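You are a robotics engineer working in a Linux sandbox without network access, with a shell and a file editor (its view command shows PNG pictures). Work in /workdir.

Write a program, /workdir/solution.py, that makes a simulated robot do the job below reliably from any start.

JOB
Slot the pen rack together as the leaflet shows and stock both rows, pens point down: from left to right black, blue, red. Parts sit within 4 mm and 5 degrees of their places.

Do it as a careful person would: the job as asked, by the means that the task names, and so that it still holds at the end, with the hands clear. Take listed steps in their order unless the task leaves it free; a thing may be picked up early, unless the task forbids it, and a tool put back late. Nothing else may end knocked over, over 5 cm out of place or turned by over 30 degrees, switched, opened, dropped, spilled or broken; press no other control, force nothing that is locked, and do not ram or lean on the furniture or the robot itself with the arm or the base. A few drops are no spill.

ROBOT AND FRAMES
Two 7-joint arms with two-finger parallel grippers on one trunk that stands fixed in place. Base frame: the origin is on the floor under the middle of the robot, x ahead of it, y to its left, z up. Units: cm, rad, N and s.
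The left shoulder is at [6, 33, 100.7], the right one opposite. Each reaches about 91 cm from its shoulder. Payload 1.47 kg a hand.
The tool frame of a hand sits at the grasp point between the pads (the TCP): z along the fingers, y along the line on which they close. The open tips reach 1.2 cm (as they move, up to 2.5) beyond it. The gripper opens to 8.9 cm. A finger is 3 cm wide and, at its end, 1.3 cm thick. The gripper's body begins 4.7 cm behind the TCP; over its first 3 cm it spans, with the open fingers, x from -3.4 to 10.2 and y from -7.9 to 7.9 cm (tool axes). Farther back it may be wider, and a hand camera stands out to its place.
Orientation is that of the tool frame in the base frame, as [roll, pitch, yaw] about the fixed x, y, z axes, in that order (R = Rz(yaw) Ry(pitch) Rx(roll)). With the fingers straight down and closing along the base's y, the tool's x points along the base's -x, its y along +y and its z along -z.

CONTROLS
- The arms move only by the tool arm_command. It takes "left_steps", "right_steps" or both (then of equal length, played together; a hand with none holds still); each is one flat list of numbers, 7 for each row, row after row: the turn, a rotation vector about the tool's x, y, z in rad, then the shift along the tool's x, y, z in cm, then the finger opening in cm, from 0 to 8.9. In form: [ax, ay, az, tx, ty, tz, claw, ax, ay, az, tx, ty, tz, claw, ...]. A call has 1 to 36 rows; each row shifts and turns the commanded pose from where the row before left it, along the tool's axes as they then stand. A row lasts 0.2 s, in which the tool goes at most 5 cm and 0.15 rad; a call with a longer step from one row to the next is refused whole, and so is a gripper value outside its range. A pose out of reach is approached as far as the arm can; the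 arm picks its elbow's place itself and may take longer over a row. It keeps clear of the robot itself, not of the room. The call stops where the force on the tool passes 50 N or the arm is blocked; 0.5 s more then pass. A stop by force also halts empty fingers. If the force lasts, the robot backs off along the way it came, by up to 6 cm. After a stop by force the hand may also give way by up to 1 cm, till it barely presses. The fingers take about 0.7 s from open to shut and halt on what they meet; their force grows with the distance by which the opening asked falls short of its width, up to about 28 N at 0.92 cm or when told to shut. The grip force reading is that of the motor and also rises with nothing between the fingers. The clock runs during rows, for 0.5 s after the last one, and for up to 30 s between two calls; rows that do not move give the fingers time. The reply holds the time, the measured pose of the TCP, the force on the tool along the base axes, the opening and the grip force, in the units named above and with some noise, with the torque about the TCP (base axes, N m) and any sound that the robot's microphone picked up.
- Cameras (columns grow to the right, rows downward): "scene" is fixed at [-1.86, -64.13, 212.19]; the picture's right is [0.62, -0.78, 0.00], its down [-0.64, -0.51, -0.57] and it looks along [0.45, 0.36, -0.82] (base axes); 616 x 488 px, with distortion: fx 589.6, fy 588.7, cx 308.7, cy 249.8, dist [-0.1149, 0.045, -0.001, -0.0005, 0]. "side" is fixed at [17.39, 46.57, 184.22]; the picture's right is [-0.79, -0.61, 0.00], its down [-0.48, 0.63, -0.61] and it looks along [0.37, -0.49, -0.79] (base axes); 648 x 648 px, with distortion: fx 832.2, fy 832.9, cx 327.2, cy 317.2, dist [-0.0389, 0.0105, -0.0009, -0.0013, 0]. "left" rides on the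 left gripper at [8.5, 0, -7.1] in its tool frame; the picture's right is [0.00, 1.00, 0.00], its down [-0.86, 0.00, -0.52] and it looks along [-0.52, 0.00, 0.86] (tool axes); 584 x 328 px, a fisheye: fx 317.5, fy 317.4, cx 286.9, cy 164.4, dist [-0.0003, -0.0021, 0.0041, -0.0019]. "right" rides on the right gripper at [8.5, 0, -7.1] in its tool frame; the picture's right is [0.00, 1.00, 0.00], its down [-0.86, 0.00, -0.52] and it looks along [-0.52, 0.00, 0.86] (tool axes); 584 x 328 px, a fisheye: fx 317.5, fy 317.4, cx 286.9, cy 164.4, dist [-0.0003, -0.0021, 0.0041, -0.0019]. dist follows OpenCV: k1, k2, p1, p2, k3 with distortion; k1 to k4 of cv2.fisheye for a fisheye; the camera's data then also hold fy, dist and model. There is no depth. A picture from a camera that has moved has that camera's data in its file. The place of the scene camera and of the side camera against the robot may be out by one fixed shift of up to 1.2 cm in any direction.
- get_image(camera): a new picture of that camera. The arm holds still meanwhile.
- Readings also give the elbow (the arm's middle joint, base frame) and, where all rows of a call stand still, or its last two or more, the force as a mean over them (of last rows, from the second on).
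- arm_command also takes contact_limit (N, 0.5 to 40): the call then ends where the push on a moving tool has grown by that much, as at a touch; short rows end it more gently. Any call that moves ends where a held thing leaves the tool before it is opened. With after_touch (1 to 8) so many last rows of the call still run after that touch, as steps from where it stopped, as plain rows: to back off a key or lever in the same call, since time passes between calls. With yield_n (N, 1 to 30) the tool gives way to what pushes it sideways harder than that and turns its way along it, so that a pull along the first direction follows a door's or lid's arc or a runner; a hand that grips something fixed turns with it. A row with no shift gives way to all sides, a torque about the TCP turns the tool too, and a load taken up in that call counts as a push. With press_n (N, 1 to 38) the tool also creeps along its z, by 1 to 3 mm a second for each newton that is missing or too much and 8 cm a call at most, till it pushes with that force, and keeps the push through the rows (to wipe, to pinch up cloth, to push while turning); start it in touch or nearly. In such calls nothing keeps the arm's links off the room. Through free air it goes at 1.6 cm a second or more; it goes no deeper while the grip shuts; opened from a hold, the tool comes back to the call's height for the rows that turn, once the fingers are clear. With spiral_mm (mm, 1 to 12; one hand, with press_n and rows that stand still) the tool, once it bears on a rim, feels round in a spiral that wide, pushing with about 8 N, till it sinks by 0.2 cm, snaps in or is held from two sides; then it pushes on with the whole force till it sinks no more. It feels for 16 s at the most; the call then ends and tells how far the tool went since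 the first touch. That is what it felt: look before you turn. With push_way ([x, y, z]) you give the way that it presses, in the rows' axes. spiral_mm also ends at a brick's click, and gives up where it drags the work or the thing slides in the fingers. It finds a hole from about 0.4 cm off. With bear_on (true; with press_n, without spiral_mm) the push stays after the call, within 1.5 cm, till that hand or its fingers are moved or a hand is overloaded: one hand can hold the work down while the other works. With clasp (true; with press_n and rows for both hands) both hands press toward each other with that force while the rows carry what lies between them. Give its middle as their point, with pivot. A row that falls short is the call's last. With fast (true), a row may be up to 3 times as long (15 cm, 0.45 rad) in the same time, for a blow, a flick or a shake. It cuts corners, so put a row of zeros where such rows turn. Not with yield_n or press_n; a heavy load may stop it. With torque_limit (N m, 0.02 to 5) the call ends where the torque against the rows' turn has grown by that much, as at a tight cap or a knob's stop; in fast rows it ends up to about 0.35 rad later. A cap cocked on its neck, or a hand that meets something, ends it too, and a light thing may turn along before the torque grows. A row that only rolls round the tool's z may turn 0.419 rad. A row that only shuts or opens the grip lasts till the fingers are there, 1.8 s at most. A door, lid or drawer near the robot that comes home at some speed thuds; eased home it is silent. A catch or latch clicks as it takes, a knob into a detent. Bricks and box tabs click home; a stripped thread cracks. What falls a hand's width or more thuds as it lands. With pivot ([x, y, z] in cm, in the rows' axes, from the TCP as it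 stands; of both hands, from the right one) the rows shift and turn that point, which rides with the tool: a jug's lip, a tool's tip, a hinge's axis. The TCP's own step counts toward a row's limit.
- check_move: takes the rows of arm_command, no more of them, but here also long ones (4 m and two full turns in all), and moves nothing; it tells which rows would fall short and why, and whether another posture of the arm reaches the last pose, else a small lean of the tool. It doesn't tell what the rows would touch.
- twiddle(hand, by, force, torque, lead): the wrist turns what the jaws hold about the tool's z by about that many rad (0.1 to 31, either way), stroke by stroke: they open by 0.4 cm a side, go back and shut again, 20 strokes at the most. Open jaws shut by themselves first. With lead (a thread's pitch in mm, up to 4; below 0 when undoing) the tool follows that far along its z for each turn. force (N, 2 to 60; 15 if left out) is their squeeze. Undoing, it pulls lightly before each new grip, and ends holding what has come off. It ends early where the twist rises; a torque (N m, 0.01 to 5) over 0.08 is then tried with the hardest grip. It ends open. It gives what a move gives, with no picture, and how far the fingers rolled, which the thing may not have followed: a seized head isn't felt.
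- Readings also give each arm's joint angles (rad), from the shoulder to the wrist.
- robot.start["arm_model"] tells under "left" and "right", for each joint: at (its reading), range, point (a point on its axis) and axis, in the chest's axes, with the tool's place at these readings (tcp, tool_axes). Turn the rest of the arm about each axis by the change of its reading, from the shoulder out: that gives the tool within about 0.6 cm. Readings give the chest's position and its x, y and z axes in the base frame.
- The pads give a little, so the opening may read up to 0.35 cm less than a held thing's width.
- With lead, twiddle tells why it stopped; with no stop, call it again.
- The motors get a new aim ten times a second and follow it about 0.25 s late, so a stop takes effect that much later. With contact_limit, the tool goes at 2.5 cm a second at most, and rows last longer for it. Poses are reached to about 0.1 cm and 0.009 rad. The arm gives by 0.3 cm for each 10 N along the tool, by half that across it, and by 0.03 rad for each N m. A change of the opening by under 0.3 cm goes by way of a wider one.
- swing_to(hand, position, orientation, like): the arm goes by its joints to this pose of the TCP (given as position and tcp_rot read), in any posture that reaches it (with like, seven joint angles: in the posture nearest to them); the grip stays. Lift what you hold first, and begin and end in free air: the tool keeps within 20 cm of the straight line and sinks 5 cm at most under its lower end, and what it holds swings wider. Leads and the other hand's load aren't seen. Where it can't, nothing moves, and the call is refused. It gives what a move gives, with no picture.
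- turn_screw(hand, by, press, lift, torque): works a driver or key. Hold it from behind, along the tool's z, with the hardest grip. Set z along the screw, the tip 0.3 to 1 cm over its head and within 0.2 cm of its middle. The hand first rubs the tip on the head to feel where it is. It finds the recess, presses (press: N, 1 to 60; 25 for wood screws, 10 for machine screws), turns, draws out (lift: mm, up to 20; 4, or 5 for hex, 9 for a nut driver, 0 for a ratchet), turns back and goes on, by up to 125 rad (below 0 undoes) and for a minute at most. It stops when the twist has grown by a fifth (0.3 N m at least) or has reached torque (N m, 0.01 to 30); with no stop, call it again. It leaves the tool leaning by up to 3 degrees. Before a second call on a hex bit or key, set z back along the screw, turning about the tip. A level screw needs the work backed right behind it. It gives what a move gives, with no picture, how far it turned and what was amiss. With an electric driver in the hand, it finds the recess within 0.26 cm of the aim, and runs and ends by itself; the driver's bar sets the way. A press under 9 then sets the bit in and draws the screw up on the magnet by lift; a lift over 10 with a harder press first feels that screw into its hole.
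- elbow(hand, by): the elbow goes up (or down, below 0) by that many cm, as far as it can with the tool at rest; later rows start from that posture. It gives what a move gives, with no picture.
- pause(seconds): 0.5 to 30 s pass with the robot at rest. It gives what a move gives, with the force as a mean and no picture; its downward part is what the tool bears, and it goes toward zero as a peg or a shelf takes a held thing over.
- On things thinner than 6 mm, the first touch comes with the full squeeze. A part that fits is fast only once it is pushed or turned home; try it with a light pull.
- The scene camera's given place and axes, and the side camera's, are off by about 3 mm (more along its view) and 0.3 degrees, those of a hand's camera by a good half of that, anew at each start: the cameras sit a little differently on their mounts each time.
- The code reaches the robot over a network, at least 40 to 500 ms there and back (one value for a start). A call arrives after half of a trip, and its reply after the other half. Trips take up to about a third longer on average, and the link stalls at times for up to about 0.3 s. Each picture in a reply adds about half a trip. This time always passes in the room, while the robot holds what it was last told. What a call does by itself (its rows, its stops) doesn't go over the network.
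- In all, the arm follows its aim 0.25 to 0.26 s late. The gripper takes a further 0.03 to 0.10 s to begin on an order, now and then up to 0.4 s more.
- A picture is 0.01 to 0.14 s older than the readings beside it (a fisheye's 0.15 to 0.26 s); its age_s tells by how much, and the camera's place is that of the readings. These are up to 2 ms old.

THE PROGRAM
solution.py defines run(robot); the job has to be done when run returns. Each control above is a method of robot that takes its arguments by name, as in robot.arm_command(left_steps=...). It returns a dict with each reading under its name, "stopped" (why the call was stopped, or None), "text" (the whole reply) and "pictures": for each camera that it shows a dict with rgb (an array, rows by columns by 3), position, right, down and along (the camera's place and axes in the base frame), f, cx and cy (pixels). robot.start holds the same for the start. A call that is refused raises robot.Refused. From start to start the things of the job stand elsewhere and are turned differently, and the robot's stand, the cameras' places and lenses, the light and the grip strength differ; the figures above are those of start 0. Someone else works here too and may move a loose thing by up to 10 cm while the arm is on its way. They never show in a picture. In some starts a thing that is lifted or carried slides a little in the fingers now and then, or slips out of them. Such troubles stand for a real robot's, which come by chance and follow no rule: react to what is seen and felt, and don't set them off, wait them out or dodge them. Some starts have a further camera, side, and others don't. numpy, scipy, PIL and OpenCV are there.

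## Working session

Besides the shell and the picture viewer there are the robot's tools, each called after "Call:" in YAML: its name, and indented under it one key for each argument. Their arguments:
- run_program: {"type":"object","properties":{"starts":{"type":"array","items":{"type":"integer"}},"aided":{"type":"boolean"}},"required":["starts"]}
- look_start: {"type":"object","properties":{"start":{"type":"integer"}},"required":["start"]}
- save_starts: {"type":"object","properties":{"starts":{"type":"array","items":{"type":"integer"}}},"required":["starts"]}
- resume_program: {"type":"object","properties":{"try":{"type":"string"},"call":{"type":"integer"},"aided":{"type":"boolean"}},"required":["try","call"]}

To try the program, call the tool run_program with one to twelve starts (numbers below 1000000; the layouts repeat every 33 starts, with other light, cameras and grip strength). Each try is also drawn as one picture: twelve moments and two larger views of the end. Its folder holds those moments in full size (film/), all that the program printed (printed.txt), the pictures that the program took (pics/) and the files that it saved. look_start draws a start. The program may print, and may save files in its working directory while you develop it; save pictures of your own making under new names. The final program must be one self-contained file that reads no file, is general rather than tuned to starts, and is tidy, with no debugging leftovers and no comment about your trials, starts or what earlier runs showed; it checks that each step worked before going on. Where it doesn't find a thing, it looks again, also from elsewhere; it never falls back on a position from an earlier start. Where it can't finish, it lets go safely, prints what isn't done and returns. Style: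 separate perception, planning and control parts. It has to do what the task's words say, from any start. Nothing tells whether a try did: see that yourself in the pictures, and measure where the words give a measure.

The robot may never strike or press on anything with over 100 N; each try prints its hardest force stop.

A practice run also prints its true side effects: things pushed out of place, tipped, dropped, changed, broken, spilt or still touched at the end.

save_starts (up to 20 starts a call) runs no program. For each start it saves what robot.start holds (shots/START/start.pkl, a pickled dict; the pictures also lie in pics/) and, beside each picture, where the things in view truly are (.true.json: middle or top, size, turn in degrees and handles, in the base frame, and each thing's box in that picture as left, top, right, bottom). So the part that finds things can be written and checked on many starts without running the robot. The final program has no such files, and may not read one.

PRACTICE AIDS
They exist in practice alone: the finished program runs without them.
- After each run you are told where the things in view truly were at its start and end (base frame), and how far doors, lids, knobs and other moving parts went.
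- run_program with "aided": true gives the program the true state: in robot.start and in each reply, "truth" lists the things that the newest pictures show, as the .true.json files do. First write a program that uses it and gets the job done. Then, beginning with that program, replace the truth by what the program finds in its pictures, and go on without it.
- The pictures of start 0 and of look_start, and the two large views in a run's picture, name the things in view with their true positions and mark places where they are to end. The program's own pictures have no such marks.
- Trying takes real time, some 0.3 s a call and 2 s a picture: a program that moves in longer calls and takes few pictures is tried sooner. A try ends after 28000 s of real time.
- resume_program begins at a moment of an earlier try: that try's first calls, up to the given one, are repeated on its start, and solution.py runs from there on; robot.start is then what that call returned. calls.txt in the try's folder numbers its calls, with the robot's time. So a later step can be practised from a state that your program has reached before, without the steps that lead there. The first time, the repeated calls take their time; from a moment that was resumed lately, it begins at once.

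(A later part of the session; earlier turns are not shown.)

```bash
cd /workdir && cat src/40_body.py src/45_plan.py
```

```text
# ======================================================================
# Planning: the robot's own body
# ======================================================================

UPPER_ARM, FOREARM, FOREARM_KINK = 29.77, 35.12, math.radians(12.75)
WRIST_BACK, WRIST_ASIDE = 24.7, 7.6          # from the TCP back along the tool, then aside to the wrist
CAMERA = pose(Rotation.from_matrix([[0, -0.8563, -0.5165], [1, 0, 0], [0, -0.5165, 0.8563]]).as_matrix(), (8.5, 0, -7.1))
WIDE_OPEN, FINGER = 8.9, 1.21                # widest opening, thickness of a fingertip


def fingertip(gap):
    """How far the tips reach beyond the TCP at an opening."""
    return float(np.interp(gap, [0, 2, 4.5, 6.5, WIDE_OPEN], [2.44, 2.5, 2.34, 1.98, 1.24]))


def finger_boxes(gap):
    """Both fingers: tip, shank and knuckle."""
    tip, face = fingertip(gap), gap / 2
    knuckle = np.interp(gap, [0.5, 2.4, 6.0, WIDE_OPEN], [-1.1, -1.4, -2.2, -3.4])
    steps = ((FINGER, tip - 1.0, tip), (1.6, knuckle, tip - 1.0), (min(4.1, 8.0 - face), -11.0, knuckle))
    return Boxes.spanning(*[(-1.5, 1.5, side * face, side * (face + thickness), back, front)
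                            for thickness, back, front in steps for side in (1, -1)])


PALM = Boxes.spanning((-3.7, 3.7, -5.2, 5.2, -15, -4.7),         # housing
                      (3.7, 11.1, -1.4, 1.4, -16, -6.3),         # camera on its stalk
                      (-6.6, -3.7, -2.0, 2.0, -14.5, -7.7),      # motor
                      (-4.4, 4.4, -4.4, 4.4, -30, -15))          # last link


class Posture:
    """How an arm stands for each of a stack of tool poses, with its elbow turned toward a direction."""

    def __init__(self, shoulder, poses, toward=Z):
        axis = poses[:, :3, 2]
        corner = poses[:, :3, 3] - WRIST_BACK * axis
        forearm = unit(corner - shoulder)
        for _ in range(7):
            aside = unit(forearm - dot(forearm, axis) * axis)
            wrist = corner - WRIST_ASIDE * aside
            span = np.linalg.norm(wrist - shoulder, axis=1, keepdims=True)
            out = (wrist - shoulder) / span
            up = unit(toward - dot(out, toward) * out)
            drop = np.arccos(np.clip((FOREARM ** 2 + span ** 2 - UPPER_ARM ** 2) / (2 * FOREARM * span), -1, 1))
            cosine, sine = np.cos(drop + FOREARM_KINK), np.sin(drop + FOREARM_KINK)
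            forearm, above = cosine * out - sine * up, sine * out + cosine * up
        bend = unit(axis - dot(axis, forearm) * forearm)
        elbow = wrist - FOREARM * (np.cos(drop) * out - np.sin(drop) * up)
        self.spare = UPPER_ARM + FOREARM - span[:, 0]
        self.twist = np.arctan2(dot(np.cross(-above, bend), forearm), dot(-above, bend))[:, 0]
        self.flex = np.arccos(np.clip(dot(forearm, axis), -1, 1))[:, 0]
        self.roll = np.arctan2(dot(aside, poses[:, :3, 1]), dot(aside, poses[:, :3, 0]))[:, 0]
        self.frames = np.stack([frames_from(aside, axis, (corner + wrist) / 2), frames_from(above, forearm, wrist - 16 * forearm),
                                frames_from(np.cross(out, up), unit(elbow - shoulder), (shoulder + 2 * elbow) / 3)], 1)
        self.halves = np.array([(8.0, 6.0, 4.8), (5.5, 6.0, 20.0), (6.5, 6.5, 15.0)])
        radius = dot(elbow - shoulder, up)       # the arm may swing its elbow outward of where it is expected
        self.swung = frames_from(up, out, elbow - 0.3 * radius * up + (0.7 * radius + 6) * np.sign(shoulder[1]) * np.cross(up, out))

    def feasible(self, spare=0.6):
        """Within reach, and with the wrist's joints well inside their ranges."""
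        return ((self.spare > spare) & (self.spare < 40) & (self.flex > 0.3) & (self.flex < 2.6)
                & (abs(self.twist) < 2.0) & (abs(self.roll) < 2.75))


class Body:
    """One arm with its hand and whatever the hand carries, as boxes."""

    def __init__(self, shoulder, gap, load=None, margin=0.0):
        self.shoulder = shoulder
        self.hand = Boxes.joined([finger_boxes(gap).grown(margin), PALM.grown(0.3)] + ([] if load is None else [load]))

    def boxes(self, tool, elbow):
        posture = Posture(self.shoulder, tool[None], elbow - self.shoulder)
        return Boxes.joined([self.hand.placed(tool), Boxes(posture.frames[0], posture.halves)])

    def assess(self, poses, obstacles, spare=0.6):
        """The room around the body at each pose, -inf where the arm cannot go, and the postures."""
        poses = np.reshape(poses, (-1, 4, 4))
        posture = Posture(self.shoulder, poses)
        fine = posture.feasible(spare)
        room = np.full(len(poses), -np.inf)
        frames = np.concatenate([poses[:, None] @ self.hand.frames, posture.frames, posture.swung[:, None]], 1)
        room[fine] = obstacles.gaps(frames[fine], np.vstack([self.hand.halves, posture.halves + 0.7, (10, 7, 8)])).min(1)
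        return room, posture


# ======================================================================
# Planning: routes, viewpoints and grasps
# ======================================================================

RANDOM = np.random.default_rng(0)


def plan_route(body, start, goal, obstacles):
    """Corner poses of a way from start to goal, with as much room as can be had."""
    nodes = [start, goal]
    for end in (start, goal):
        inward = unit((body.shoulder - end[:3, 3]) * [1, 1, 0])
        for up, back in itertools.product((3, 7, 12, 18), (0, 4, 10)):
            nodes.append(moved(end, up * Z + back * inward))
        for height, back, swivel in itertools.product((97, 106), (0, 8), (-110, -55, 0, 55, 110)):
            place = end[:3, 3] + back * inward
            lean = spin(np.cross(Z, inward), 15)
            nodes.append(shift(place[0], place[1], height) @ lean @ hand_pose((0, 0, 0), heading(-inward) + swivel))
    for share, height in itertools.product((0.3, 0.5, 0.7), (95, 100, 106)):
        for end in (start, goal, line(start, goal, 1e3, 90)[1]):
            nodes.append(moved(end, np.append((start * (1 - share) + goal * share)[:2, 3], height) - end[:3, 3]))
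    nodes = np.array(nodes)
    rooms, posture = body.assess(nodes, obstacles, 0.1)
    distances = np.linalg.norm(nodes[:, None, :3, 3] - nodes[None, :, :3, 3], axis=2)
    angles = np.degrees(np.arccos(np.clip((np.einsum("aij,bij->ab", nodes[:, :3, :3], nodes[:, :3, :3]) - 1) / 2, -1, 1)))
    direct = (angles < 150) & (abs(posture.roll - posture.roll[:, None]) < 2.6)      # not round the wrist's end stop
    checked = {}

    def leg_is_free(a, b, margin):
        if (a, b) not in checked:
            poses = line(nodes[a], nodes[b], 1.0, 4.0)
            allowed = np.full(len(poses), np.inf)      # near its ends the way may be as tight as they are
            for end in (0, 1):
                away = np.linalg.norm(poses[:, :3, 3] - nodes[end, :3, 3], axis=1)
                allowed = np.minimum(allowed, max(rooms[end], -0.5) - 0.1 + 0.2 * np.maximum(away - 3, 0))
            checked[a, b] = body.assess(poses, obstacles, 0.1)[0], allowed
        room, allowed = checked[a, b]
        return (room >= np.minimum(margin, allowed)).all()

    for margin in (3.0, 1.8, 0.8, 0.3):
        usable = (rooms >= min(margin, max(0.0, rooms[:2].min()))) | (np.arange(len(nodes)) < 2)
        costs = np.where(usable & usable[:, None] & direct, np.hypot(distances, 0.3 * angles) + 6, 0)
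        for _ in range(250):
            before, path = dijkstra(costs, indices=0, return_predecessors=True)[1], [1]
            while before[path[0]] >= 0:
                path.insert(0, before[path[0]])
            if path[0] != 0:
                break
            blocked = next((leg for leg in zip(path, path[1:]) if not leg_is_free(*sorted(leg), margin)), None)
            if blocked is None:
                return list(nodes[path[1:]])
            costs[blocked], costs[blocked[::-1]] = 0, 0
    raise Blocked("there is no free way for the arm")


def view_information(view, thing, others, with_mount):
    """What a picture from a view tells about the thing's pose, and about the camera's mount."""
    outline = Outline(view, thing.shape, thing.frame, others, stride=3)
    world, _, slopes = outline.linearise(thing.frame)
    rows = np.hstack([twist_slopes(world, slopes, thing.doubt[1])] + [-twist_slopes(world, slopes, view.pose)] * with_mount)
    return 3 * rows.T @ (rows * outline.weight[:, None])


def plan_viewpoints(body, camera, tool, targets, views, obstacles, with_mount, lowest):
    """Tool poses, best first, from which a hand's camera adds most to what the views tell about the targets.

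    The targets map each thing to the boxes that may hide it.
    """
    centre, size = np.mean([thing.boxes.frames[:, :3, 3].mean(0) for thing in targets], 0), 6000
    outward = unit(RANDOM.normal(size=(size, 3)))
    outward[:, 2] = 0.25 + abs(outward[:, 2])
    eyes = centre + unit(outward) * RANDOM.uniform(15, 32, (size, 1))
    along = unit(unit(centre - eyes) + 0.13 * RANDOM.normal(size=(size, 3)))
    tools = frames_from(unit(np.cross(along, RANDOM.normal(size=(size, 3)))), along, eyes) @ inverse(CAMERA)
    posture = Posture(body.shoulder, tools)
    easy = posture.feasible(2.0) & (abs(posture.roll) < 2.3) & (abs(posture.twist) < 1.5)
    tools = tools[easy & (tools[:, 2, 2] < -0.3) & (tools[:, 2, 3] > lowest)][:1200]
    tools = tools[body.assess(tools, obstacles)[0] > 2.0][:130]
    doubts = np.array([gap_between(tool, option) @ np.array([0.01, 0.004]) for option in tools])
    for thing, others in targets.items():
        known = np.diag(np.concatenate([thing.doubt[0]] + [MOUNT_SPREAD] * with_mount) ** -2.0)
        known = known + sum(view_information(view, thing, others, with_mount) for view in views)
        floor = np.diag(np.tile(np.repeat([0.012, 0.0008], 3), 1 + with_mount) ** 2)      # no picture does better
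        for index, option in enumerate(tools):
            gain = view_information(View(camera, option @ CAMERA, body.hand.placed(option)), thing, others, with_mount)
            doubts[index] += np.linalg.slogdet(np.linalg.inv(known + gain) + floor)[1] * (1 + (thing.grasp is not None))
    return tools[np.argsort(doubts)]


def line_up(home, ends, targets, lead):
    """The pose nearest to home that points a part's ends at the targets, with the leading end right on its own."""
    swing = np.cross(unit(home[:3, :3] @ (ends[0] - ends[-1])), unit(targets[0] - targets[-1]))
    frame = pose(turn(swing)) @ home
    return moved(frame, targets[lead] - apply(frame, ends[lead]))


class Grasp:
    """A tool pose in a thing's axes, the opening on the way in, the width held, and how awkward it is.

    The pinch is the point, in the tool's axes, about which the thing could swivel between the pads.
    """

    def __init__(self, tool, opening, width, cost, pinch=(0, 0, 1.2)):
        self.tool, self.opening, self.width, self.cost, self.pinch = tool, opening, width, cost, shift(*pinch)


def sheet_grasps(shape, middle, spots, azimuths, tilts, opening):
    """Pinches of an upright panel from above with the palm clear of it; broad ones over its middle are best."""
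    pad = np.array(list(itertools.product(np.arange(-1.4, 1.5, 0.2), [0], np.arange(-0.6, 2.3, 0.2))))
    grasps = []
    for spot, azimuth, tilt in itertools.product(spots, azimuths, tilts):
        tool = hand_pose(spot, azimuth, tilt)
        touching = pad[(abs(shape.boxes.local(apply(tool, pad))) <= shape.boxes.halves[:, None]).all(2).any(0)]
        if len(touching) > 40 and shape.boxes.gaps(tool @ PALM.frames, PALM.halves).min() > 0.45:
            pinch = touching.mean(0)
            breadth, lever = np.linalg.norm(touching - pinch, axis=1).mean(), np.linalg.norm(apply(tool, pinch)[:2] - middle)
            grasps.append(Grasp(tool, opening, SHEET, abs(tilt) / 80 + lever / 7 + 0.6 * (1 - len(touching) / len(pad))
                                + max(0, 1.1 - breadth), pinch))
    return grasps


def plate_grasps():
    """Pinches of a level plate with the lower corners of the fingertips, from hole to hole or from a hole to an end."""
    near, far, end = COLUMN_Y[0] - HOLE / 2, COLUMN_Y[0] + HOLE / 2, PLATE_LENGTH / 2
    spans = [(-near, near, 0.0), (HOLE / 2, near, 0.3), (far, end, 0.6), (HOLE / 2, end, 0.5)]
    grasps = []
    for (low, high, cost), side, azimuth, tilt in itertools.product(spans, (1, -1), (0, 180), np.arange(17.5, 58, 2.5)):
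        width, sine, cosine = high - low, math.sin(math.radians(tilt)), math.cos(math.radians(tilt))
        chord = min(HOLE - 0.16, 0.45 / (sine * cosine))             # of the corner, where it enters the hole
        corner = (shift(0, side * (low + high) / 2, SHEET / 2 - chord * sine * cosine) @ spin(Z, azimuth)
                  @ shift(chord * (sine * sine - 0.5), 0, 0) @ hand_pose((0, 0, 0), 0, tilt))
        tip = fingertip(width)
        grasps.append(Grasp(corner @ shift(1.5, 0, -tip), width + HOLE - FINGER, width, cost + abs(tilt - 32) / 50, (-1.3, 0, tip - 0.2)))
    return grasps


GRASPS = {
    SIDE: sheet_grasps(SIDE, (0.8, 0), [(x, 0, z) for x in (0.4, 1.2, 2.2, 3.2, 4.2) for z in (8.3, 9.3, 10.3, 11.6, 12.1, 12.6)],
                       (0, 180), range(-35, 36, 5), 2.4),
    HEADER: sheet_grasps(HEADER, (0, 0), [(0, y, z) for y in np.arange(-4.5, 4.6, 1.5) for z in (11.3, 12, 12.7)],
                         (90, -90), range(-45, 46, 5), 6.0),
    PLATE: plate_grasps(),
    PEN: [Grasp(hand_pose((0, 0, z), 0, tilt) @ shift(0, 0, -1.3), 2.1, 1.1, abs(tilt - 10) / 100 + (z - 11.2) / 4)
          for z in (11.2, 12.0, 12.5) for tilt in range(-40, 51, 5)],
}
RISE = {SIDE: 3.5, HEADER: 3.0, PLATE: 2.5, PEN: 6.0}        # the upright stroke that frees a part from its stand


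def rate_strokes(shoulder, grasps, frames, rise, obstacles, least=0.05):
    """How well each grasp suits each of the frames, all along an upright stroke: grasps by frames."""
    ratings = np.zeros((len(grasps), len(frames)))
    strokes = np.array([[moved(frame, up * Z) for up in np.linspace(0, rise, 2 + int(rise / 2.5))] for frame in frames])
    for opening in {grasp.opening for grasp in grasps}:
        chosen = [index for index, grasp in enumerate(grasps) if grasp.opening == opening]
        tools = np.array([strokes @ grasps[index].tool for index in chosen])
        room, posture = Body(shoulder, opening).assess(tools, obstacles)
        ease = np.minimum(room, 1.2) + 0.2 * np.minimum(posture.spare, 3) - 0.1 * abs(posture.roll) - np.maximum(0.7 - posture.flex, 0)
        ratings[chosen] = np.where(room > least, ease, -np.inf).reshape(tools.shape[:3]).min(2)
    return ratings


def ways_to_take(part):
    """Turns of a part as it is gripped, each with its cost: a pen looks the same all round, and the
    closing fingers stand the header up in its slot or lean it over."""
    if part.shape is HEADER:
        straight = pose(part.frame[:3, :3].T @ upright(part.frame)[:3, :3])
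        return [(straight @ spin(Y, lean), abs(lean) / 8) for lean in (0, -2, -4, 2, 4)]
    return [(spin(Z, angle), 0.0) for angle in (SPINS[PEN] if part.shape is PEN else [0])]


def with_spins(shape, frames):
    return np.array([frame @ spin(Z, angle) for frame in frames for angle in SPINS[shape]])


class Transfer:
    """How one hand best takes a part from where it is to one of some goals, which lie at the foot of upright strokes."""

    def __init__(self, hand, part, goals, drop, obstacles):
        grasps, (turns, costs), goals = GRASPS[part.shape], zip(*ways_to_take(part)), with_spins(part.shape, goals)
        taking = rate_strokes(hand.shoulder, grasps, part.frame @ turns, RISE[part.shape], obstacles) - costs
        ratings = taking.max(1) / 2 - [grasp.cost for grasp in grasps]
        chosen = np.argsort(-ratings)[:max(1, min(np.isfinite(ratings).sum(), 5000 // len(goals)))]
        placing = rate_strokes(hand.shoulder, [grasps[index] for index in chosen], goals, drop, obstacles)
        ratings = ratings[chosen] + placing.max(1) / 2
        best = chosen[ratings.argmax()]
        self.hand, self.part, self.grasp, self.rating, self.way = hand, part, grasps[best], ratings.max(), int(taking[best].argmax())

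    @property
    def tool(self):
        """The tool pose for the grasp, by where the part is now known to be."""
        return self.part.frame @ ways_to_take(self.part)[self.way][0] @ self.grasp.tool


def best_goal(hand, goals, costs, drop, obstacles):
    """Of some poses for the part that a hand holds, the one that it reaches best."""
    part, goals = hand.load, with_spins(hand.load.shape, goals)
    held = Grasp(inverse(hand.load_in_tool), part.grasp.opening, part.grasp.width, 0.0)
    ratings = rate_strokes(hand.shoulder, [held], goals, drop, obstacles, least=-0.3)[0] - np.repeat(costs, len(SPINS[part.shape]))
    if ratings.max() == -np.inf:
        raise Blocked(f"the {hand.name} hand cannot take the {part.name} to its place")
    return goals[ratings.argmax()]
```

```bash
cd /workdir && cat src/50_control.py
```

```text
# ======================================================================
# Control: the hands
# ======================================================================

SHOULDERS = {"left": (6.0, 33.0, 0.0), "right": (6.0, -33.0, 0.0)}      # from the chest


class Hand:
    """One arm: its latest readings, the pose last commanded, its camera, and the thing it holds and the seat that is for."""

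    def __init__(self, robot, name):
        self.robot, self.name, self.other = robot, name, None
        self.side = 1 if name == "left" else -1
        self.shoulder = np.add(robot.start["chest position"], SHOULDERS[name])
        self.load = self.load_in_tool = self.errand = None
        self.read(robot.start)
        self.aim, self.opening = self.tool, min(self.gap, WIDE_OPEN)
        picture = robot.start["pictures"][name]
        self.camera = Camera(picture)
        self.camera_offset = (self.tool @ CAMERA)[:3, 3] - picture["position"]      # pictures against readings

    def read(self, reply):
        self.tool = pose(Rotation.from_euler("xyz", reply[self.name + "_tcp_rot"]).as_matrix(), reply[self.name + "_position"])
        self.gap, self.force = reply[self.name + "_finger_gap"], np.array(reply[self.name + "_contact_force"])
        self.joints, self.elbow = np.array(reply[self.name + "_joint angles"]), np.array(reply[self.name + "_elbow"])
        if self.load is not None:
            self.load.frame = self.tool @ self.load_in_tool

    def call(self, control, **arguments):
        try:
            reply = getattr(self.robot, control)(**arguments)
        except self.robot.Refused as refusal:
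            raise Trouble(f"the {self.name} arm refused a move: {refusal}") from None
        self.read(reply)
        self.other.read(reply)
        return reply

    def body(self):
        return Body(self.shoulder, self.gap, None if self.load is None else self.load.shape.boxes.placed(self.load_in_tool))

    def boxes(self, margin=0.0):
        """The arm and the hand as they stand, without what the hand holds."""
        return Body(self.shoulder, self.gap, margin=margin).boxes(self.tool, self.elbow)

    def hold(self, thing):
        """Note where the held thing now is in the fingers."""
        self.load, self.load_in_tool = thing, inverse(self.tool) @ thing.frame

    def let_go(self):
        """Note that the held thing is no longer in the fingers."""
        thing, self.load = self.load, None
        thing.grasp = None
        return thing

    def tool_for(self, frame):
        """The tool pose that puts the held thing at a pose."""
        return frame @ inverse(self.load_in_tool)

    def rows(self, poses):
        """The argument that takes the hand from the first pose through the others."""
        twists = [as_twist(inverse(a) @ b) for a, b in zip(poses, poses[1:])]
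        return {self.name + "_steps": [float(value) for twist in twists for value in (*twist[3:], *twist[:3], self.opening)]}

    def can_pass(self, corners):
        return "would fall short" not in self.robot.check_move(**self.rows([self.aim] + corners))["text"]

    def send(self, poses, **options):
        """Play one row to each pose; returns why the arm stopped early, or None."""
        for first in range(0, len(poses), 36):
            path = [self.aim] + poses[first:first + 36]
            stopped, self.aim = self.call("arm_command", **self.rows(path), **options)["stopped"], path[-1]
            if stopped:                      # the commanded pose stays on its line, as far along as the tool got
                along = np.concatenate([line(a, b, 0.02, 0.2) for a, b in zip(path, path[1:])])
                self.aim = min(along, key=lambda frame: gap_between(frame, self.tool) @ np.array([1, 0.02]))
            if self.load is not None and (self.gap < self.load.grasp.width - 0.35 or "left the tool" in (stopped or "")):
                lost = self.let_go()
                raise Trouble(f"the {lost.name} has left the {self.name} hand")
            if stopped:
                return stopped
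        return None

    def through(self, corners, step, degrees=7.5, rests=1):
        """Row poses along straight legs through the corners, resting at each."""
        poses = [self.aim]
        for corner in corners:
            poses += list(line(poses[-1], corner, step, degrees)[1:]) + [corner] * rests
        return poses[1:]

    def go(self, *corners, step=3.0):
        """Move through free air and come to rest."""
        stopped = self.send(self.through(corners, step) + [corners[-1]])
        if stopped:
            raise Trouble(f"the {self.name} arm {stopped}")
        if gap_between(self.tool, self.aim)[0] > 0.9:
            self.aim = self.tool
            raise Trouble(f"the {self.name} arm fell short of its goal")

    def feel(self, *corners, limit=3.0, step=0.15):
        """Move slowly and stop at a touch; returns whether there was one."""
        return bool(self.send(self.through(corners, step, 1.5, rests=0), contact_limit=limit))

    def trim(self, share):
        """Take it that a share of the gap between the commanded and the measured pose will last."""
        miss = as_twist(inverse(self.aim) @ self.tool)
        note('trim', self.tool[:3, 3] - self.aim[:3, 3], np.degrees(self.aim[:3, :3] @ miss[3:]))
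        self.aim = self.aim @ as_frame(share * miss)

    def settle(self, *corners, rounds=1):
        """Creep to a nearby pose; each round averages more of the arm's error away."""
        for done in range(rounds):
            self.go(*corners[-1 if done else 0:], step=0.6)
            self.trim(0.35 if rounds == 1 else 0.8 / (done + 1))

    def grip(self, opening):
        self.opening = opening
        self.send([self.aim])

    def swing(self, target):
        """Go to a pose by the joints, into the elbow-up posture."""
        posture, way = Posture(self.shoulder, target[None]), target[:3, 3] - self.shoulder
        like = [-self.side * math.atan2(way[1], way[0]), 0.3, 0.0, 1.6, -self.side * posture.twist[0], posture.flex[0],
                self.side * posture.roll[0]]
        reply = self.call("swing_to", hand=self.name, position=target[:3, 3].tolist(), like=[float(angle) for angle in like],
                          orientation=Rotation.from_matrix(target[:3, :3]).as_euler("xyz").tolist())
        self.aim = self.tool if reply["stopped"] else target
        if reply["stopped"]:
            raise Trouble(f"the {self.name} arm {reply['stopped']}")

    def look(self):
        picture = self.robot.get_image(camera=self.name)["pictures"][self.name]
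        blocked = [hand.boxes(0.1) for hand in (self, self.other)]
        if self.load is not None and self.load.shape is PEN:             # seen end on, it tells nothing sure
            blocked.append(self.load.boxes.grown(0.2))
        return View(self.camera, moved(camera_pose(picture), self.camera_offset), Boxes.joined(blocked), picture["rgb"])
```

```bash
cd /workdir && cat src/60_job.py
```

```text
# ======================================================================
# The job
# ======================================================================

# Where to try in turn against an opening as seen, in cm along the base's x and y.
PROBES = [(0, 0), (0, 0), (0, 0.05), (0, -0.05), (0.06, 0), (0, 0.1), (0, -0.1), (-0.06, 0), (0, 0.15), (0, -0.15),
          (0.12, 0.04), (-0.12, -0.04), (0, 0.2), (0, -0.2)]
POISED, CAUGHT, ENGAGED = -0.27, 0.35, 0.6   # depths of an end that is just over its opening, just in it and safely in it
HANDY = 0.4                                  # the least rating of a transfer that can be relied on
MOST_TROUBLES = 12


class Job:
    def __init__(self, robot):
        self.hands = Hand(robot, "left"), Hand(robot, "right")
        self.hands[0].other, self.hands[1].other = self.hands[::-1]
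        self.scene, self.calibrated, self.seen_from = Scene(), False, []

    # -------------------------------------------------- getting about

    def obstacles(self, hand):
        return Boxes.joined([self.scene.obstacles(hand.load), hand.other.boxes().grown(2.0)])

    def travel(self, hand, goal):
        route = plan_route(hand.body(), hand.aim, goal, self.obstacles(hand))
        if not hand.can_pass(route):
            raise Blocked(f"the {hand.name} arm cannot follow its route")
        hand.go(*route, step=4.5 if hand.load is None else 2.5)
        note(hand.name[0], 'travel', len(route), rpy(hand.tool), 'q', hand.joints)

    def park(self, hand):
        """Take a hand up and back, and its elbow to the top."""
        home = hand_pose((41, hand.side * 42, 111), 0)
        if gap_between(hand.aim, home)[0] > 1.0:
            self.travel(hand, home)
        if abs(hand.joints[2]) > 0.3 and hand.load is None:
            hand.swing(home)
            note('swung', hand.joints)

    def wake(self):
        """Bring both hands from wherever they start to above the table."""
        for hand in self.hands:
            hand.opening = WIDE_OPEN
            above = moved(hand.aim, max(0, 111 - hand.aim[2, 3]) * Z)
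            hand.go(above, pose(above[:3, :3], (50, hand.side * 30, 111)), step=4.5)
            hand.swing(hand_pose((63, hand.side * 19, 108), 0, 25))

    def withdraw(self, hand):
        """After trouble, take a hand gently straight up until it is clear of everything."""
        if hand.load is None and hand.opening == 0:
            hand.grip(hand.gap + 0.3)
        steps = np.array([moved(hand.aim, up * Z) for up in np.arange(0, 9, 0.5)])
        room = hand.body().assess(steps, self.obstacles(hand), 0.1)[0]
        target = steps[np.minimum(room, 1.0).argmax()]
        if gap_between(hand.aim, target)[0] > 0.1:
            hand.feel(target, limit=8.0, step=0.3)

    # -------------------------------------------------- looking

    def nearest_hand(self, thing):
        return min(self.hands, key=lambda hand: np.linalg.norm(thing.frame[:3, 3] - hand.shoulder))

    def overview(self):
        """Pictures of the whole work place, each time from a little elsewhere."""
        views = []
        for hand in self.hands:
            for x, y, azimuth, tilt in ((63, 19, 0, 25), (68, 31, -25, 48)):
                offset = RANDOM.uniform((-3, -1, 0), (1, 3, 3)) * bool(self.scene.views) + 3 * Z * (hand.load is not None)
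                with contextlib.suppress(Blocked):
                    self.travel(hand, hand_pose(((x, y, 108) + offset) * [1, hand.side, 1], hand.side * azimuth, tilt))
                views.append(hand.look())
        return views

    def survey(self):
        views = self.overview()
        self.scene.survey(views)
        if any(hand.load is not None for hand in self.hands):
            return
        stores = [self.scene.stands[HOLDER], self.scene.stands[PEN_BLOCK]]
        for stand in stores:
            self.scene.take_stock(stand, views)
        if not self.calibrated:
            self.calibrate()
        for stand in stores:
            parts, hand = self.scene.carried_by(stand), self.nearest_hand(stand)
            if parts:
                self.park(hand.other)
                closer = views + self.inspect(hand, parts, 2, views)
                self.scene.measure(stand, closer)
                self.scene.take_stock(stand, closer)

    def inspect(self, hand, things, count=1, known=(), with_mount=False, lowest=91.0):
        """Pictures from the places where the hand's camera adds most to what the known views tell about the things."""
        targets, views = {thing: Boxes.joined([self.scene.boxes(thing), hand.other.boxes()]) for thing in things}, []
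        for _ in range(count):
            options = plan_viewpoints(hand.body(), hand.camera, hand.aim, targets, [*known, *views], self.obstacles(hand), with_mount, lowest)
            for option in options[:12]:
                with contextlib.suppress(Blocked):
                    self.travel(hand, option)
                    break
                note('blocked', rpy(option))
            views.append(hand.look())
        return views

    def calibrate(self):
        """Find how each hand's camera sits on its mount, from pictures of the base from all round."""
        base, views = self.scene.base, []
        for hand in self.hands:
            self.park(hand.other)
            views += self.inspect(hand, [base], 3, with_mount=True)
        self.scene.measure(base, views)
        fit = Fit(BASE, base.frame, views, STANDING, self.scene.boxes(base), free=[hand.camera for hand in self.hands])
        note('calib', rpy(fit.frame), fit.hits, fit.counts, [tw(hand.camera.error) for hand in self.hands])
        self.scene.relocate(base, fit.frame)
        self.calibrated = True

    # -------------------------------------------------- taking and putting down

    def best_transfer(self, parts, goals, drop, extra=Boxes(), without=()):
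        return max((Transfer(hand, part, goals, drop, Boxes.joined([extra, self.scene.obstacles(part, *without)]))
                    for part in parts for hand in self.hands), key=lambda transfer: transfer.rating)

    def pick(self, transfer, errand):
        hand, part, grasp, rise = transfer.hand, transfer.part, transfer.grasp, RISE[transfer.part.shape]
        note('pick', part.name, hand.name, round(transfer.rating, 2), rpy(grasp.tool), grasp.width)
        if transfer.rating == -np.inf:
            raise Trouble(f"no hand can take the {part.name} to its place")
        self.park(hand.other)
        if abs(hand.joints[2]) > 0.6:
            self.park(hand)
        views = self.inspect(hand, [part])
        self.measure_loose(part, views)
        hand.opening = grasp.opening
        self.travel(hand, moved(transfer.tool, (rise + 1.5 * (part.shape is SIDE)) * Z))
        self.measure_loose(part, views + [hand.look()])
        goal = transfer.tool
        up = Z if part.shape is PLATE else (goal @ inverse(grasp.tool))[:3, 2]
        if part.shape is PLATE:
            hand.settle(moved(goal, 0.8 * Z), rounds=3)
        else:
            hand.settle(moved(goal, (hand.aim[2, 3] - goal[2, 3]) * up))
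        hand.feel(goal, step=0.1 if part.shape is PLATE else 0.45)
        note('at', tw(inverse(goal) @ hand.tool))
        if hand.tool[2, 3] - goal[2, 3] > (0.25 if part.shape is PLATE else 0.5):
            raise Trouble(f"the fingers met something on the way to the {part.name}")
        hand.grip(0.0)
        note('gripped', hand.gap, hand.force, tw(inverse(goal) @ hand.tool))
        if abs(hand.gap - grasp.width) > 0.3:
            hand.grip(grasp.opening)
            raise Trouble(f"the fingers did not close on the {part.name}")
        offset = as_twist(inverse(hand.tool @ grasp.pinch) @ goal @ grasp.pinch) * [1, 0, 1, 0, 1, 0]      # the pads centre the rest
        part.frame = hand.tool @ grasp.pinch @ as_frame(offset) @ inverse(grasp.tool @ grasp.pinch)
        part.carrier, part.grasp, hand.errand = None, grasp, errand
        hand.hold(part)
        hand.go(moved(hand.aim, rise * up), step=0.8)
        if part.shape is not PEN:
            self.measure_load(hand, [hand.look()])

    def measure_loose(self, part, views):
        """Make sure of a part that is to be taken, and of the stand that it is in."""
        if part.carrier is not None:
            self.scene.measure(part.carrier, views, needed=False)
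        self.scene.measure(part, views)
        if part.shape is PEN and pen_colour(part.frame, views, self.scene.boxes(part)) not in (part.colour, None):
            raise Trouble(f"the pen is not {part.colour} after all")

    def measure_load(self, hand, views):
        self.scene.measure(hand.load, views)
        hand.hold(hand.load)

    def release(self, hand):
        """Open the fingers and take them up and away."""
        opening, part = hand.load.grasp.opening, hand.let_go()
        hand.grip(opening)
        hand.go(moved(hand.aim, 0.8 * Z), step=0.2)
        hand.go(moved(hand.aim, (2.0 if part.shape is PLATE else 4.0) * Z), step=1.0)

    def standing_sides(self):
        return Boxes.joined(SIDE.boxes.placed(self.scene.base.frame @ seat.frame) for seat in STEPS[0])

    def handy_places(self, plate):
        """Places on the bare table from which a plate can go to either seat once the side panels stand, and their costs."""
        base, places, grasps = self.scene.base.frame, self.scene.bare_places(), GRASPS[PLATE]
        later, ratings = Boxes.joined([self.standing_sides(), self.scene.obstacles(plate)]), np.full(len(places), -np.inf)
        for hand in self.hands:
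            placing = np.min([rate_strokes(hand.shoulder, grasps, with_spins(PLATE, [base @ seat.frame]), seat.hover, later).max(1)
                              for seat in STEPS[1]], 0) / 2 - [grasp.cost for grasp in grasps]
            easy = np.argsort(-placing)[:12:3]
            taking = rate_strokes(hand.shoulder, [grasps[index] for index in easy], with_spins(PLATE, places), RISE[PLATE], later)
            ratings = np.maximum(ratings, (taking / 2 + placing[easy, None]).reshape(len(easy), -1, 2).max((0, 2)))
        costs = np.linalg.norm(places[:, :3, 3] - base[:3, 3], axis=1) / 50 - ratings
        best = np.argsort(costs)[:min(250, (ratings > HANDY + 0.15).sum())]
        return places[best], costs[best]

    def plate_to_stage(self):
        """A transfer to a handier place for a plate that the side panels would put out of reach, or None."""
        sides, base = self.scene.loose(SIDE), self.scene.base.frame
        for plate in sorted(self.scene.loose(PLATE), key=lambda plate: -plate.frame[0, 3]):
            rating = min(self.best_transfer([plate], [base @ seat.frame], seat.hover, self.standing_sides(), sides).rating
                         for seat in STEPS[1])
            note('later', rpy(plate.frame), round(rating, 2))
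            places = self.handy_places(plate)[0] if rating < HANDY else ()
            if len(places):
                transfer = self.best_transfer([plate], places, RISE[PLATE])
                if transfer.rating > rating:
                    return transfer
        return None

    def lay_down(self, hand):
        """Put the held plate on the bare table."""
        plate = hand.load
        goal = best_goal(hand, *self.handy_places(plate), RISE[PLATE], self.scene.obstacles(plate))
        self.travel(hand, hand.tool_for(moved(goal, RISE[PLATE] * Z)))
        self.measure_load(hand, [hand.look()])
        hand.feel(hand.tool_for(moved(goal, 0.7 * Z)), step=0.45)
        hand.feel(hand.tool_for(moved(goal, -0.3 * Z)), step=0.12)
        note('laid', rpy(plate.frame))
        if plate.frame[2, 3] - goal[2, 3] > 0.4:
            raise Trouble("the plate met something on its way to the table")
        plate.frame = upright(plate.frame, TABLE_Z + SHEET / 2)
        self.release(hand)
        self.scene.measure(plate, [hand.look()])

    def fetch(self, seats):
        """Pick up the part for the seat that is hardest to fill; before the side panels, the plates that must make way."""
        staging = self.plate_to_stage() if seats == STEPS[0] else None
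        if staging is not None:
            return self.pick(staging, None)
        transfers = {}
        for seat in seats:
            parts = self.scene.loose(seat.shape, seat.colour)
            if not parts:
                raise Trouble(f"no part for the {seat.name} is to be seen")
            transfers[seat] = self.best_transfer(parts, [self.scene.base.frame @ seat.frame], seat.hover)
        seat = min(seats, key=lambda seat: transfers[seat].rating)
        return self.pick(transfers[seat], seat)

    # -------------------------------------------------- putting parts in

    def measure_rack(self, hand, seat, anew):
        """Look with both hands at the held part and at the way into its seat; if asked, the free hand finds a new place first."""
        rack, views = [self.scene.part_in(guide) for guide in seat.guides if guide] or [self.scene.base], [hand.look()]
        if anew:
            self.seen_from += self.inspect(hand.other, [hand.load] + rack, 1, views + self.seen_from, lowest=82.0)
        views.append(self.seen_from[-1] if anew else hand.other.look())
        for thing in dict.fromkeys([self.scene.base] + rack):
            self.scene.measure(thing, views, needed=False)
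        self.measure_load(hand, views)

    def peck(self, hand, seat, turned, depths, probe):
        """Try to get the first end of the held part that is still out into its opening."""
        home, lead, ends = self.scene.base.frame @ seat.frame, int((depths < CAUGHT).argmax()), apply(inverse(turned), seat.ends)
        targets, order = self.scene.mouths(seat), np.arange(len(ends))
        inward = (-0.4, 0.04)[lead] * (seat.shape is SIDE)       # a corner first finds the groove well short of its end
        targets[lead:] += home[:3, :3] @ (PROBES[probe] + (0,) + inward * X)
        start = np.where(order < lead, np.minimum(depths, ENGAGED), max(seat.entry - seat.clear, min(depths[lead], 0)) + POISED)
        start = start + (order > lead) * (POISED - ENGAGED)
        finish = np.where(order > lead, POISED, ENGAGED)
        above, inside = (hand.tool_for(line_up(home @ turned, ends, targets - np.outer(each, Z), lead)) for each in (start, finish))
        if probe:
            hand.trim(0.25)
        hand.settle(*[moved(hand.aim, 0.15 * Z)] * (probe > 0), above, rounds=1 if probe or lead else 3)
        hand.feel(inside, limit=2.0, step=0.25 if seat.shape is PEN else 0.07)
        note('peck', lead, probe, (apply(hand.load.frame, ends) - self.scene.mouths(seat)).dot(home[:3, :3]).ravel(), hand.force)

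    def push_home(self, hand, seat, turned, limit):
        home = self.scene.base.frame @ seat.frame @ turned
        if hand.load.frame[2, 3] - home[2, 3] > 0.6:
            hand.feel(hand.tool_for(moved(home, 0.4 * Z)), limit=limit, step=0.3 if seat.shape is PEN else 0.15)
        hand.feel(hand.tool_for(moved(home, -0.4 * Z)), limit=limit, step=0.1)
        note('home', limit, tw(inverse(home) @ hand.load.frame), hand.force)

    def insert(self, hand, seat, turned):
        """Lower the held part into its seat, one end after the other, looking before each move."""
        part, self.seen_from = hand.load, []
        ends, probes, limits = apply(inverse(turned), seat.ends), [0] * len(seat.ends), [3.0, 5.0, 8.0, 12.0]
        for attempt in range(30):
            self.measure_rack(hand, seat, anew=attempt % 7 == 0)
            depths = (self.scene.mouths(seat) - apply(part.frame, ends))[:, 2]
            lead = int((depths < CAUGHT).argmax())
            note('depths', depths)
            if depths.min() > seat.entry - 0.3 and len(limits) < 4:
                return
            if depths.min() >= CAUGHT and limits:
                self.push_home(hand, seat, turned, limits.pop(0))
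            elif depths.min() < CAUGHT and probes[lead] < len(PROBES):
                self.peck(hand, seat, turned, depths, probes[lead])
                probes[lead] += 1
            else:
                break
        raise Trouble(f"the {seat.name} does not go in")

    def fill(self, hand, seat):
        part, home = hand.load, self.scene.base.frame @ seat.frame
        goal = best_goal(hand, [home], [0.0], seat.hover, self.scene.obstacles(part))
        self.park(hand.other)
        self.travel(hand, hand.tool_for(moved(goal, seat.hover * Z)))
        self.insert(hand, seat, inverse(home) @ goal)
        part.carrier, part.seat = self.scene.base, seat
        self.release(hand)
        views = [each.look() for each in self.hands]
        self.scene.measure(self.scene.base, views, needed=False)
        self.scene.measure(part, views, UNSEATED, needed=False)
        note('SEATED', seat.name, *self.scene.misfit(part, seat))

    # -------------------------------------------------- the whole job

    def build(self):
        while self.scene.open_seats():
            hand = next((hand for hand in self.hands if hand.load is not None), None)
            if hand is None:
                self.fetch(self.scene.open_seats())
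            elif hand.errand is None:
                self.lay_down(hand)
            else:
                self.fill(hand, hand.errand)

    def work(self):
        self.wake()
        for _ in range(MOST_TROUBLES):
            try:
                for hand in self.hands:
                    self.withdraw(hand)
                self.survey()
                self.build()
                break
            except Trouble as trouble:
                note('TROUBLE', trouble)
                print(f"Trouble: {trouble}. Looking again.")
        for hand in self.hands:
            self.park(hand)


def run(robot):
    Job(robot).work()
```

```bash
cd /workdir && cat dev/build.py dev/tail.py dev/replay.py dev/x7.py dev/track.py dev/dry.py; cat /tmp/ed.py; ls runs | tail -20
```

```text
"""build.py [exp.py] [--replay RUN CALL] [--final]"""
import sys,glob
a=sys.argv[1:]; src=''.join(open(f).read() for f in sorted(glob.glob('/workdir/src/*.py')))
if '--final' in a: open('/workdir/solution.py','w').write(src.rstrip()+'\n'); sys.exit()
rep=()
if '--replay' in a: i=a.index('--replay'); rep=(f'/workdir/runs/{a[i+1]}/log.pkl',int(a[i+2])); a=a[:i]+a[i+3:]
out='/workdir/solution.py'
if '--out' in a: i=a.index('--out'); out=a[i+1]; a=a[:i]+a[i+2:]
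open(out,'w').write(src+''.join(open(f).read()+'\n' for f in a)+f'REPLAY={rep!r}\n'+open('/workdir/dev/tail.py').read())
# ---------------------------------------------------------------- development harness
import pickle, time, sys, traceback, os
np.set_printoptions(precision=2, suppress=True, linewidth=170)
class EndOfLog(BaseException): pass
class Recorder:
    def __init__(s, robot, replay=None, upto=0):
        s.robot=robot; s.Refused=robot.Refused if robot else type('Refused',(Exception,),{})
        s.old=pickle.load(open(replay,'rb'))[:upto+1] if replay else []
        s.start=s.old[0][2] if s.old else robot.start
        s.log=[('start',{},s.start)]; s.time=0; s.truth=s.start.get('truth')
    def __getattr__(s,n):
        def f(**k):
            i=len(s.log)
            if i<len(s.old):
                m,k0,o=s.old[i]
                if m!=n or k0.keys()!=k.keys(): raise EndOfLog(f'replay differs at {i}: {m} {list(k0)} vs {n} {list(k)}')
                if 'refused' in o: s.log.append((n,k,o)); raise s.Refused(o['refused'])
            else:
                if s.robot is None: raise EndOfLog('end')
                try: o=getattr(s.robot,n)(**k)
                except s.Refused as e:
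                    s.log.append((n,k,{'refused':str(e)})); raise
            s.log.append((n,k,o)); s.time=o.get('time',s.time)
            if 'truth' in o: s.truth=o['truth']
            return o
        return f
REC=None
NOTES=None
def note(*a):
    print(f'[{len(REC.log)-1} {REC.time:.0f}s]',*a,file=NOTES or sys.stdout,flush=True)
def rpy(F): return np.r_[F[:3,3],Rotation.from_matrix(F[:3,:3]).as_euler('xyz',degrees=True)]
def tw(F): t=as_twist(F); return np.r_[t[:3],np.degrees(t[3:])]
def extra(o): return ' | '.join(l for l in o['text'].split('\n') if not l.startswith(('left_','right_','time','chest','left joints','right joints')))[:400]
_call=Hand.call
def call(self,control,**k):
    o=_call(self,control,**k); opts={a:b for a,b in k.items() if not a.endswith('_steps') and control=='arm_command'}
    if opts or o.get('stopped') or extra(o) or VERBOSE: note(self.name[0],control[:5],opts,self.tool[:3,3],'F',self.force,'gap',self.gap,extra(o))
    return o
Hand.call=call
VERBOSE=False
_run=globals().get('main_run') or run
def run(robot,replay=REPLAY):
    global REC,NOTES
    if robot: NOTES=open('notes.txt','w')
    REC=Recorder(robot,*replay); t=time.process_time()
    try: _run(REC)
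    except EndOfLog as e: print('ENDOFLOG',e)
    except Exception: traceback.print_exc(file=NOTES or sys.stdout); print(traceback.format_exc()[-300:])
    finally:
        note('cpu',round(time.process_time()-t))
        if robot: pickle.dump(REC.log,open('log.pkl','wb'))
"""replay.py RUN [CALL]: run the current src on a logged try; FITS collects (call, name, fit) of every measure."""
exec(open('/workdir/dev/load.py').read())
import os
FITS=[]; JOB=[]
def replay(runname,upto=10**6,quiet=False):
    global REPLAY,FITS
    REPLAY=(f'/workdir/runs/{runname}/log.pkl',upto); G=globals()
    if '_run' not in G:
        exec(open('/workdir/dev/tail.py').read(),G)
        sf,fs,ji=G['search_fit'],G['find_stand'],Job.__init__
        def keep(f):
            def g(shape,*a,**k):
                r=f(shape,*a,**k); FITS.append((len(REC.log)-1,NAMES[shape],r)); return r
            return g
        G['search_fit'],G['find_stand']=keep(sf),keep(fs)
        def init(s,r): JOB.append(s); ji(s,r)
        Job.__init__=init
    FITS.clear(); G['NOTES']=open(os.devnull,'w') if quiet else None
    G['run'](None,REPLAY)
def show(call,names=None,scale=2,crop=True):
    F=[f for c,n,f in FITS if c==call and (names is None or n in names) and f is not None]
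    return [drawfit([f for f in F if f.outlines[i].view is F[0].outlines[i].view],i,scale,crop) for i in range(len(F[0].outlines))]
if __name__=='__main__': replay(sys.argv[1],*map(int,sys.argv[2:3]))
__name__='x'
exec(open('/workdir/dev/replay.py').read())
replay('017_start13',quiet=True)
ims=[]
for c,n,f in FITS:
    if n=='pen' and (c in(255,259,265) or (c==55)):
        for i in ([1] if c>100 else [4,5]):
            v=f.outlines[i].view; eye=apply(inverse(f.frame),v.pose[:3,3]); F=f.frame@spin(Z,heading(eye)+90)
            ims.append(flatten(v,F,-1.2,1.2,-1,15.5,0,res=0.02)); ims[-1]=np.clip(ims[-1]*1.3,0,255).astype(np.uint8); print(c,eye)
sheet(ims,'v/x7.png')
for c in (236,244,247,255,259,265,273):
    print(c,[(t['centre'],t.get('tilt'),t.get('size')) for t in REC.log[c][2].get('truth',[]) if 'pen'==t['name'][-3:] and t['centre'][2]>82])
"""track.py RUN [name...]: when the true poses changed"""
import pickle,sys,numpy as np
l=pickle.load(open(f'/workdir/runs/{sys.argv[1]}/log.pkl','rb')); known={}
for i,(n,k,o) in enumerate(l):
    if n not in('start','get_image'): continue
    for t in o.get('truth') or []:
        if 'yaw' not in t or (sys.argv[2:] and not any(a in t['name'] for a in sys.argv[2:])): continue
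        key=(tuple(t['centre']),t['yaw'],t['tilt']); S=known.setdefault(t['name'],set())
        if key not in S and i>12: print(i,t['name'],*key)
        S.add(key)
"""Offline dry run of the whole job with an ideal robot and ideal sight: dry.py [layouts]"""
_n=__name__; __name__='x'
exec(open('/workdir/dev/p1.py').read())
import traceback,copy
START=pickle.load(open('/workdir/runs/013_start1/log.pkl','rb'))[0][2]
class Fake:
    Refused=type('Refused',(Exception,),{})
    def __init__(s): s.start=START; s.T={h:toolof(START,h) for h in SH}; s.gap={h:8.9 for h in SH}; s.t=0; s.width=0; s.pics=0; s.calls=0
    def reply(s):
        o={'stopped':None,'text':''}; s.calls+=1
        for h,T in s.T.items():
            P=Posture(SH[h],T[None]); e=(3*P.frames[0,2,:3,3]-SH[h])/2
            o.update({h+'_position':T[:3,3],h+'_tcp_rot':Rotation.from_matrix(T[:3,:3]).as_euler('xyz'),h+'_finger_gap':s.gap[h],h+'_contact_force':np.zeros(3),h+'_joint angles':np.zeros(7),h+'_elbow':e})
        return o
    def arm_command(s,**k):
        for h in SH:
            for r in np.reshape(k.get(h+'_steps',[]),(-1,7)):
                assert np.linalg.norm(r[:3])<=.15 and np.linalg.norm(r[3:6])<=5
                s.T[h]=s.T[h]@pose(turn(r[:3]),r[3:6]); s.gap[h]=r[6] or s.width; s.t+=max(.2,np.linalg.norm(r[3:6])/2.5*('contact_limit' in k))
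        s.t+=.8; return s.reply()
    def swing_to(s,hand,position,orientation,like): s.T[hand]=pose(Rotation.from_euler('xyz',orientation).as_matrix(),position); s.t+=3; return s.reply()
    def check_move(s,**k): return {'text':''}
    def pause(s,**k): return s.reply()
    def get_image(s,camera):
        C=s.T[camera]@CAMERA; s.pics+=1
        return {'pictures':{camera:dict(START['pictures'][camera],position=C[:3,3],right=C[:3,0],down=C[:3,1],along=C[:3,2])}}
LOG=[]
def note(*a):
    if a[0]=='pick': LOG.append(f'{a[1][:2]}:{a[2][0]}{a[3]:.1f}')
    if a[0]=='TROUBLE': LOG.append('TROUBLE '+' '.join(f.name for f in traceback.extract_tb(a[1].__traceback__)[2:]))
    if a[0]=='laid': LOG.append(str(a[1][[0,1,5]].round()))
    if globals().get('DEBUG'): print(*a)
def dry(n):
    R=Fake(); J=Job(R); S=J.scene=scene_of(n); LOG.clear(); t=time.process_time()
    for h in J.hands: h.camera_offset=0
    S.measure=lambda *a,**k:None; S.survey=S.take_stock=lambda *a,**k:None; J.calibrated=True; S.furniture=furniture(*S.base.frame[:2,3]); globals()['pen_colour']=lambda *a:None; globals()['MOST_TROUBLES']=1
    rest=S.loose(PLATE)[0].frame.copy(); rest[:3,3]=np.mean([p.frame[:3,3] for p in S.loose(PLATE)],0); rest[2,3]=74
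    def maps(views,colour,height,others):
        g=plan_grid(74.2); F=np.array([shift(*p) for p in g.reshape(-1,3)])
        ok=Boxes.joined([others,Boxes([rest],[(5.6,5.7,1)])]).gaps(F,np.zeros(3),1.0).reshape(g.shape[:2])>.5
        return None,ok&(g[...,0]>S.base.frame[0,3]-13.5)&(g[...,1]>S.base.frame[1,3]-43)&(g[...,1]<58)
    globals()['plan_maps']=maps
    pk=J.pick
    def pick(tr,e): R.width=tr.grasp.width; pk(tr,e)
    J.pick=pick; r='ok'
    try: J.work()
    except Exception as e: r=repr(e)+' '+' '.join(f.name for f in traceback.extract_tb(e.__traceback__)[2:])
    if globals().get('DEBUG') and r!='ok': traceback.print_exc()
    return f'{n:2d} {r} sim {R.t:.0f} cpu {time.process_time()-t:.0f} pics {R.pics} calls {R.calls} '+' '.join(LOG)
if _n=='__main__':
    import multiprocessing as mp; dry.__module__='__main__'; N=[int(a) for a in sys.argv[1:]] or range(33); DEBUG=False
    with mp.get_context('fork').Pool(2) as P:
        for s in P.imap(dry,N): print(s,flush=True)
def sub(f,a,b,n=1):
    f='/workdir/src/'+f; s=open(f).read(); assert s.count(a)>=1,(f,a); open(f,'w').write(s.replace(a,b) if n==0 else s.replace(a,b,n))
def between(f,a,b,new):
    f='/workdir/src/'+f; s=open(f).read(); i=s.index(a); j=s.index(b,i) if b else len(s); open(f,'w').write(s[:i]+new+s[j:])
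010_start1
010_start13
010_start20
011_start1
012_start1
012_start13
012_start2
013_start1
013_start13
013_start2
014_start1
015_start1
016_start1
017_start1
017_start13
017_start4
018_start5
019_start1
019_start13
019_start4
```

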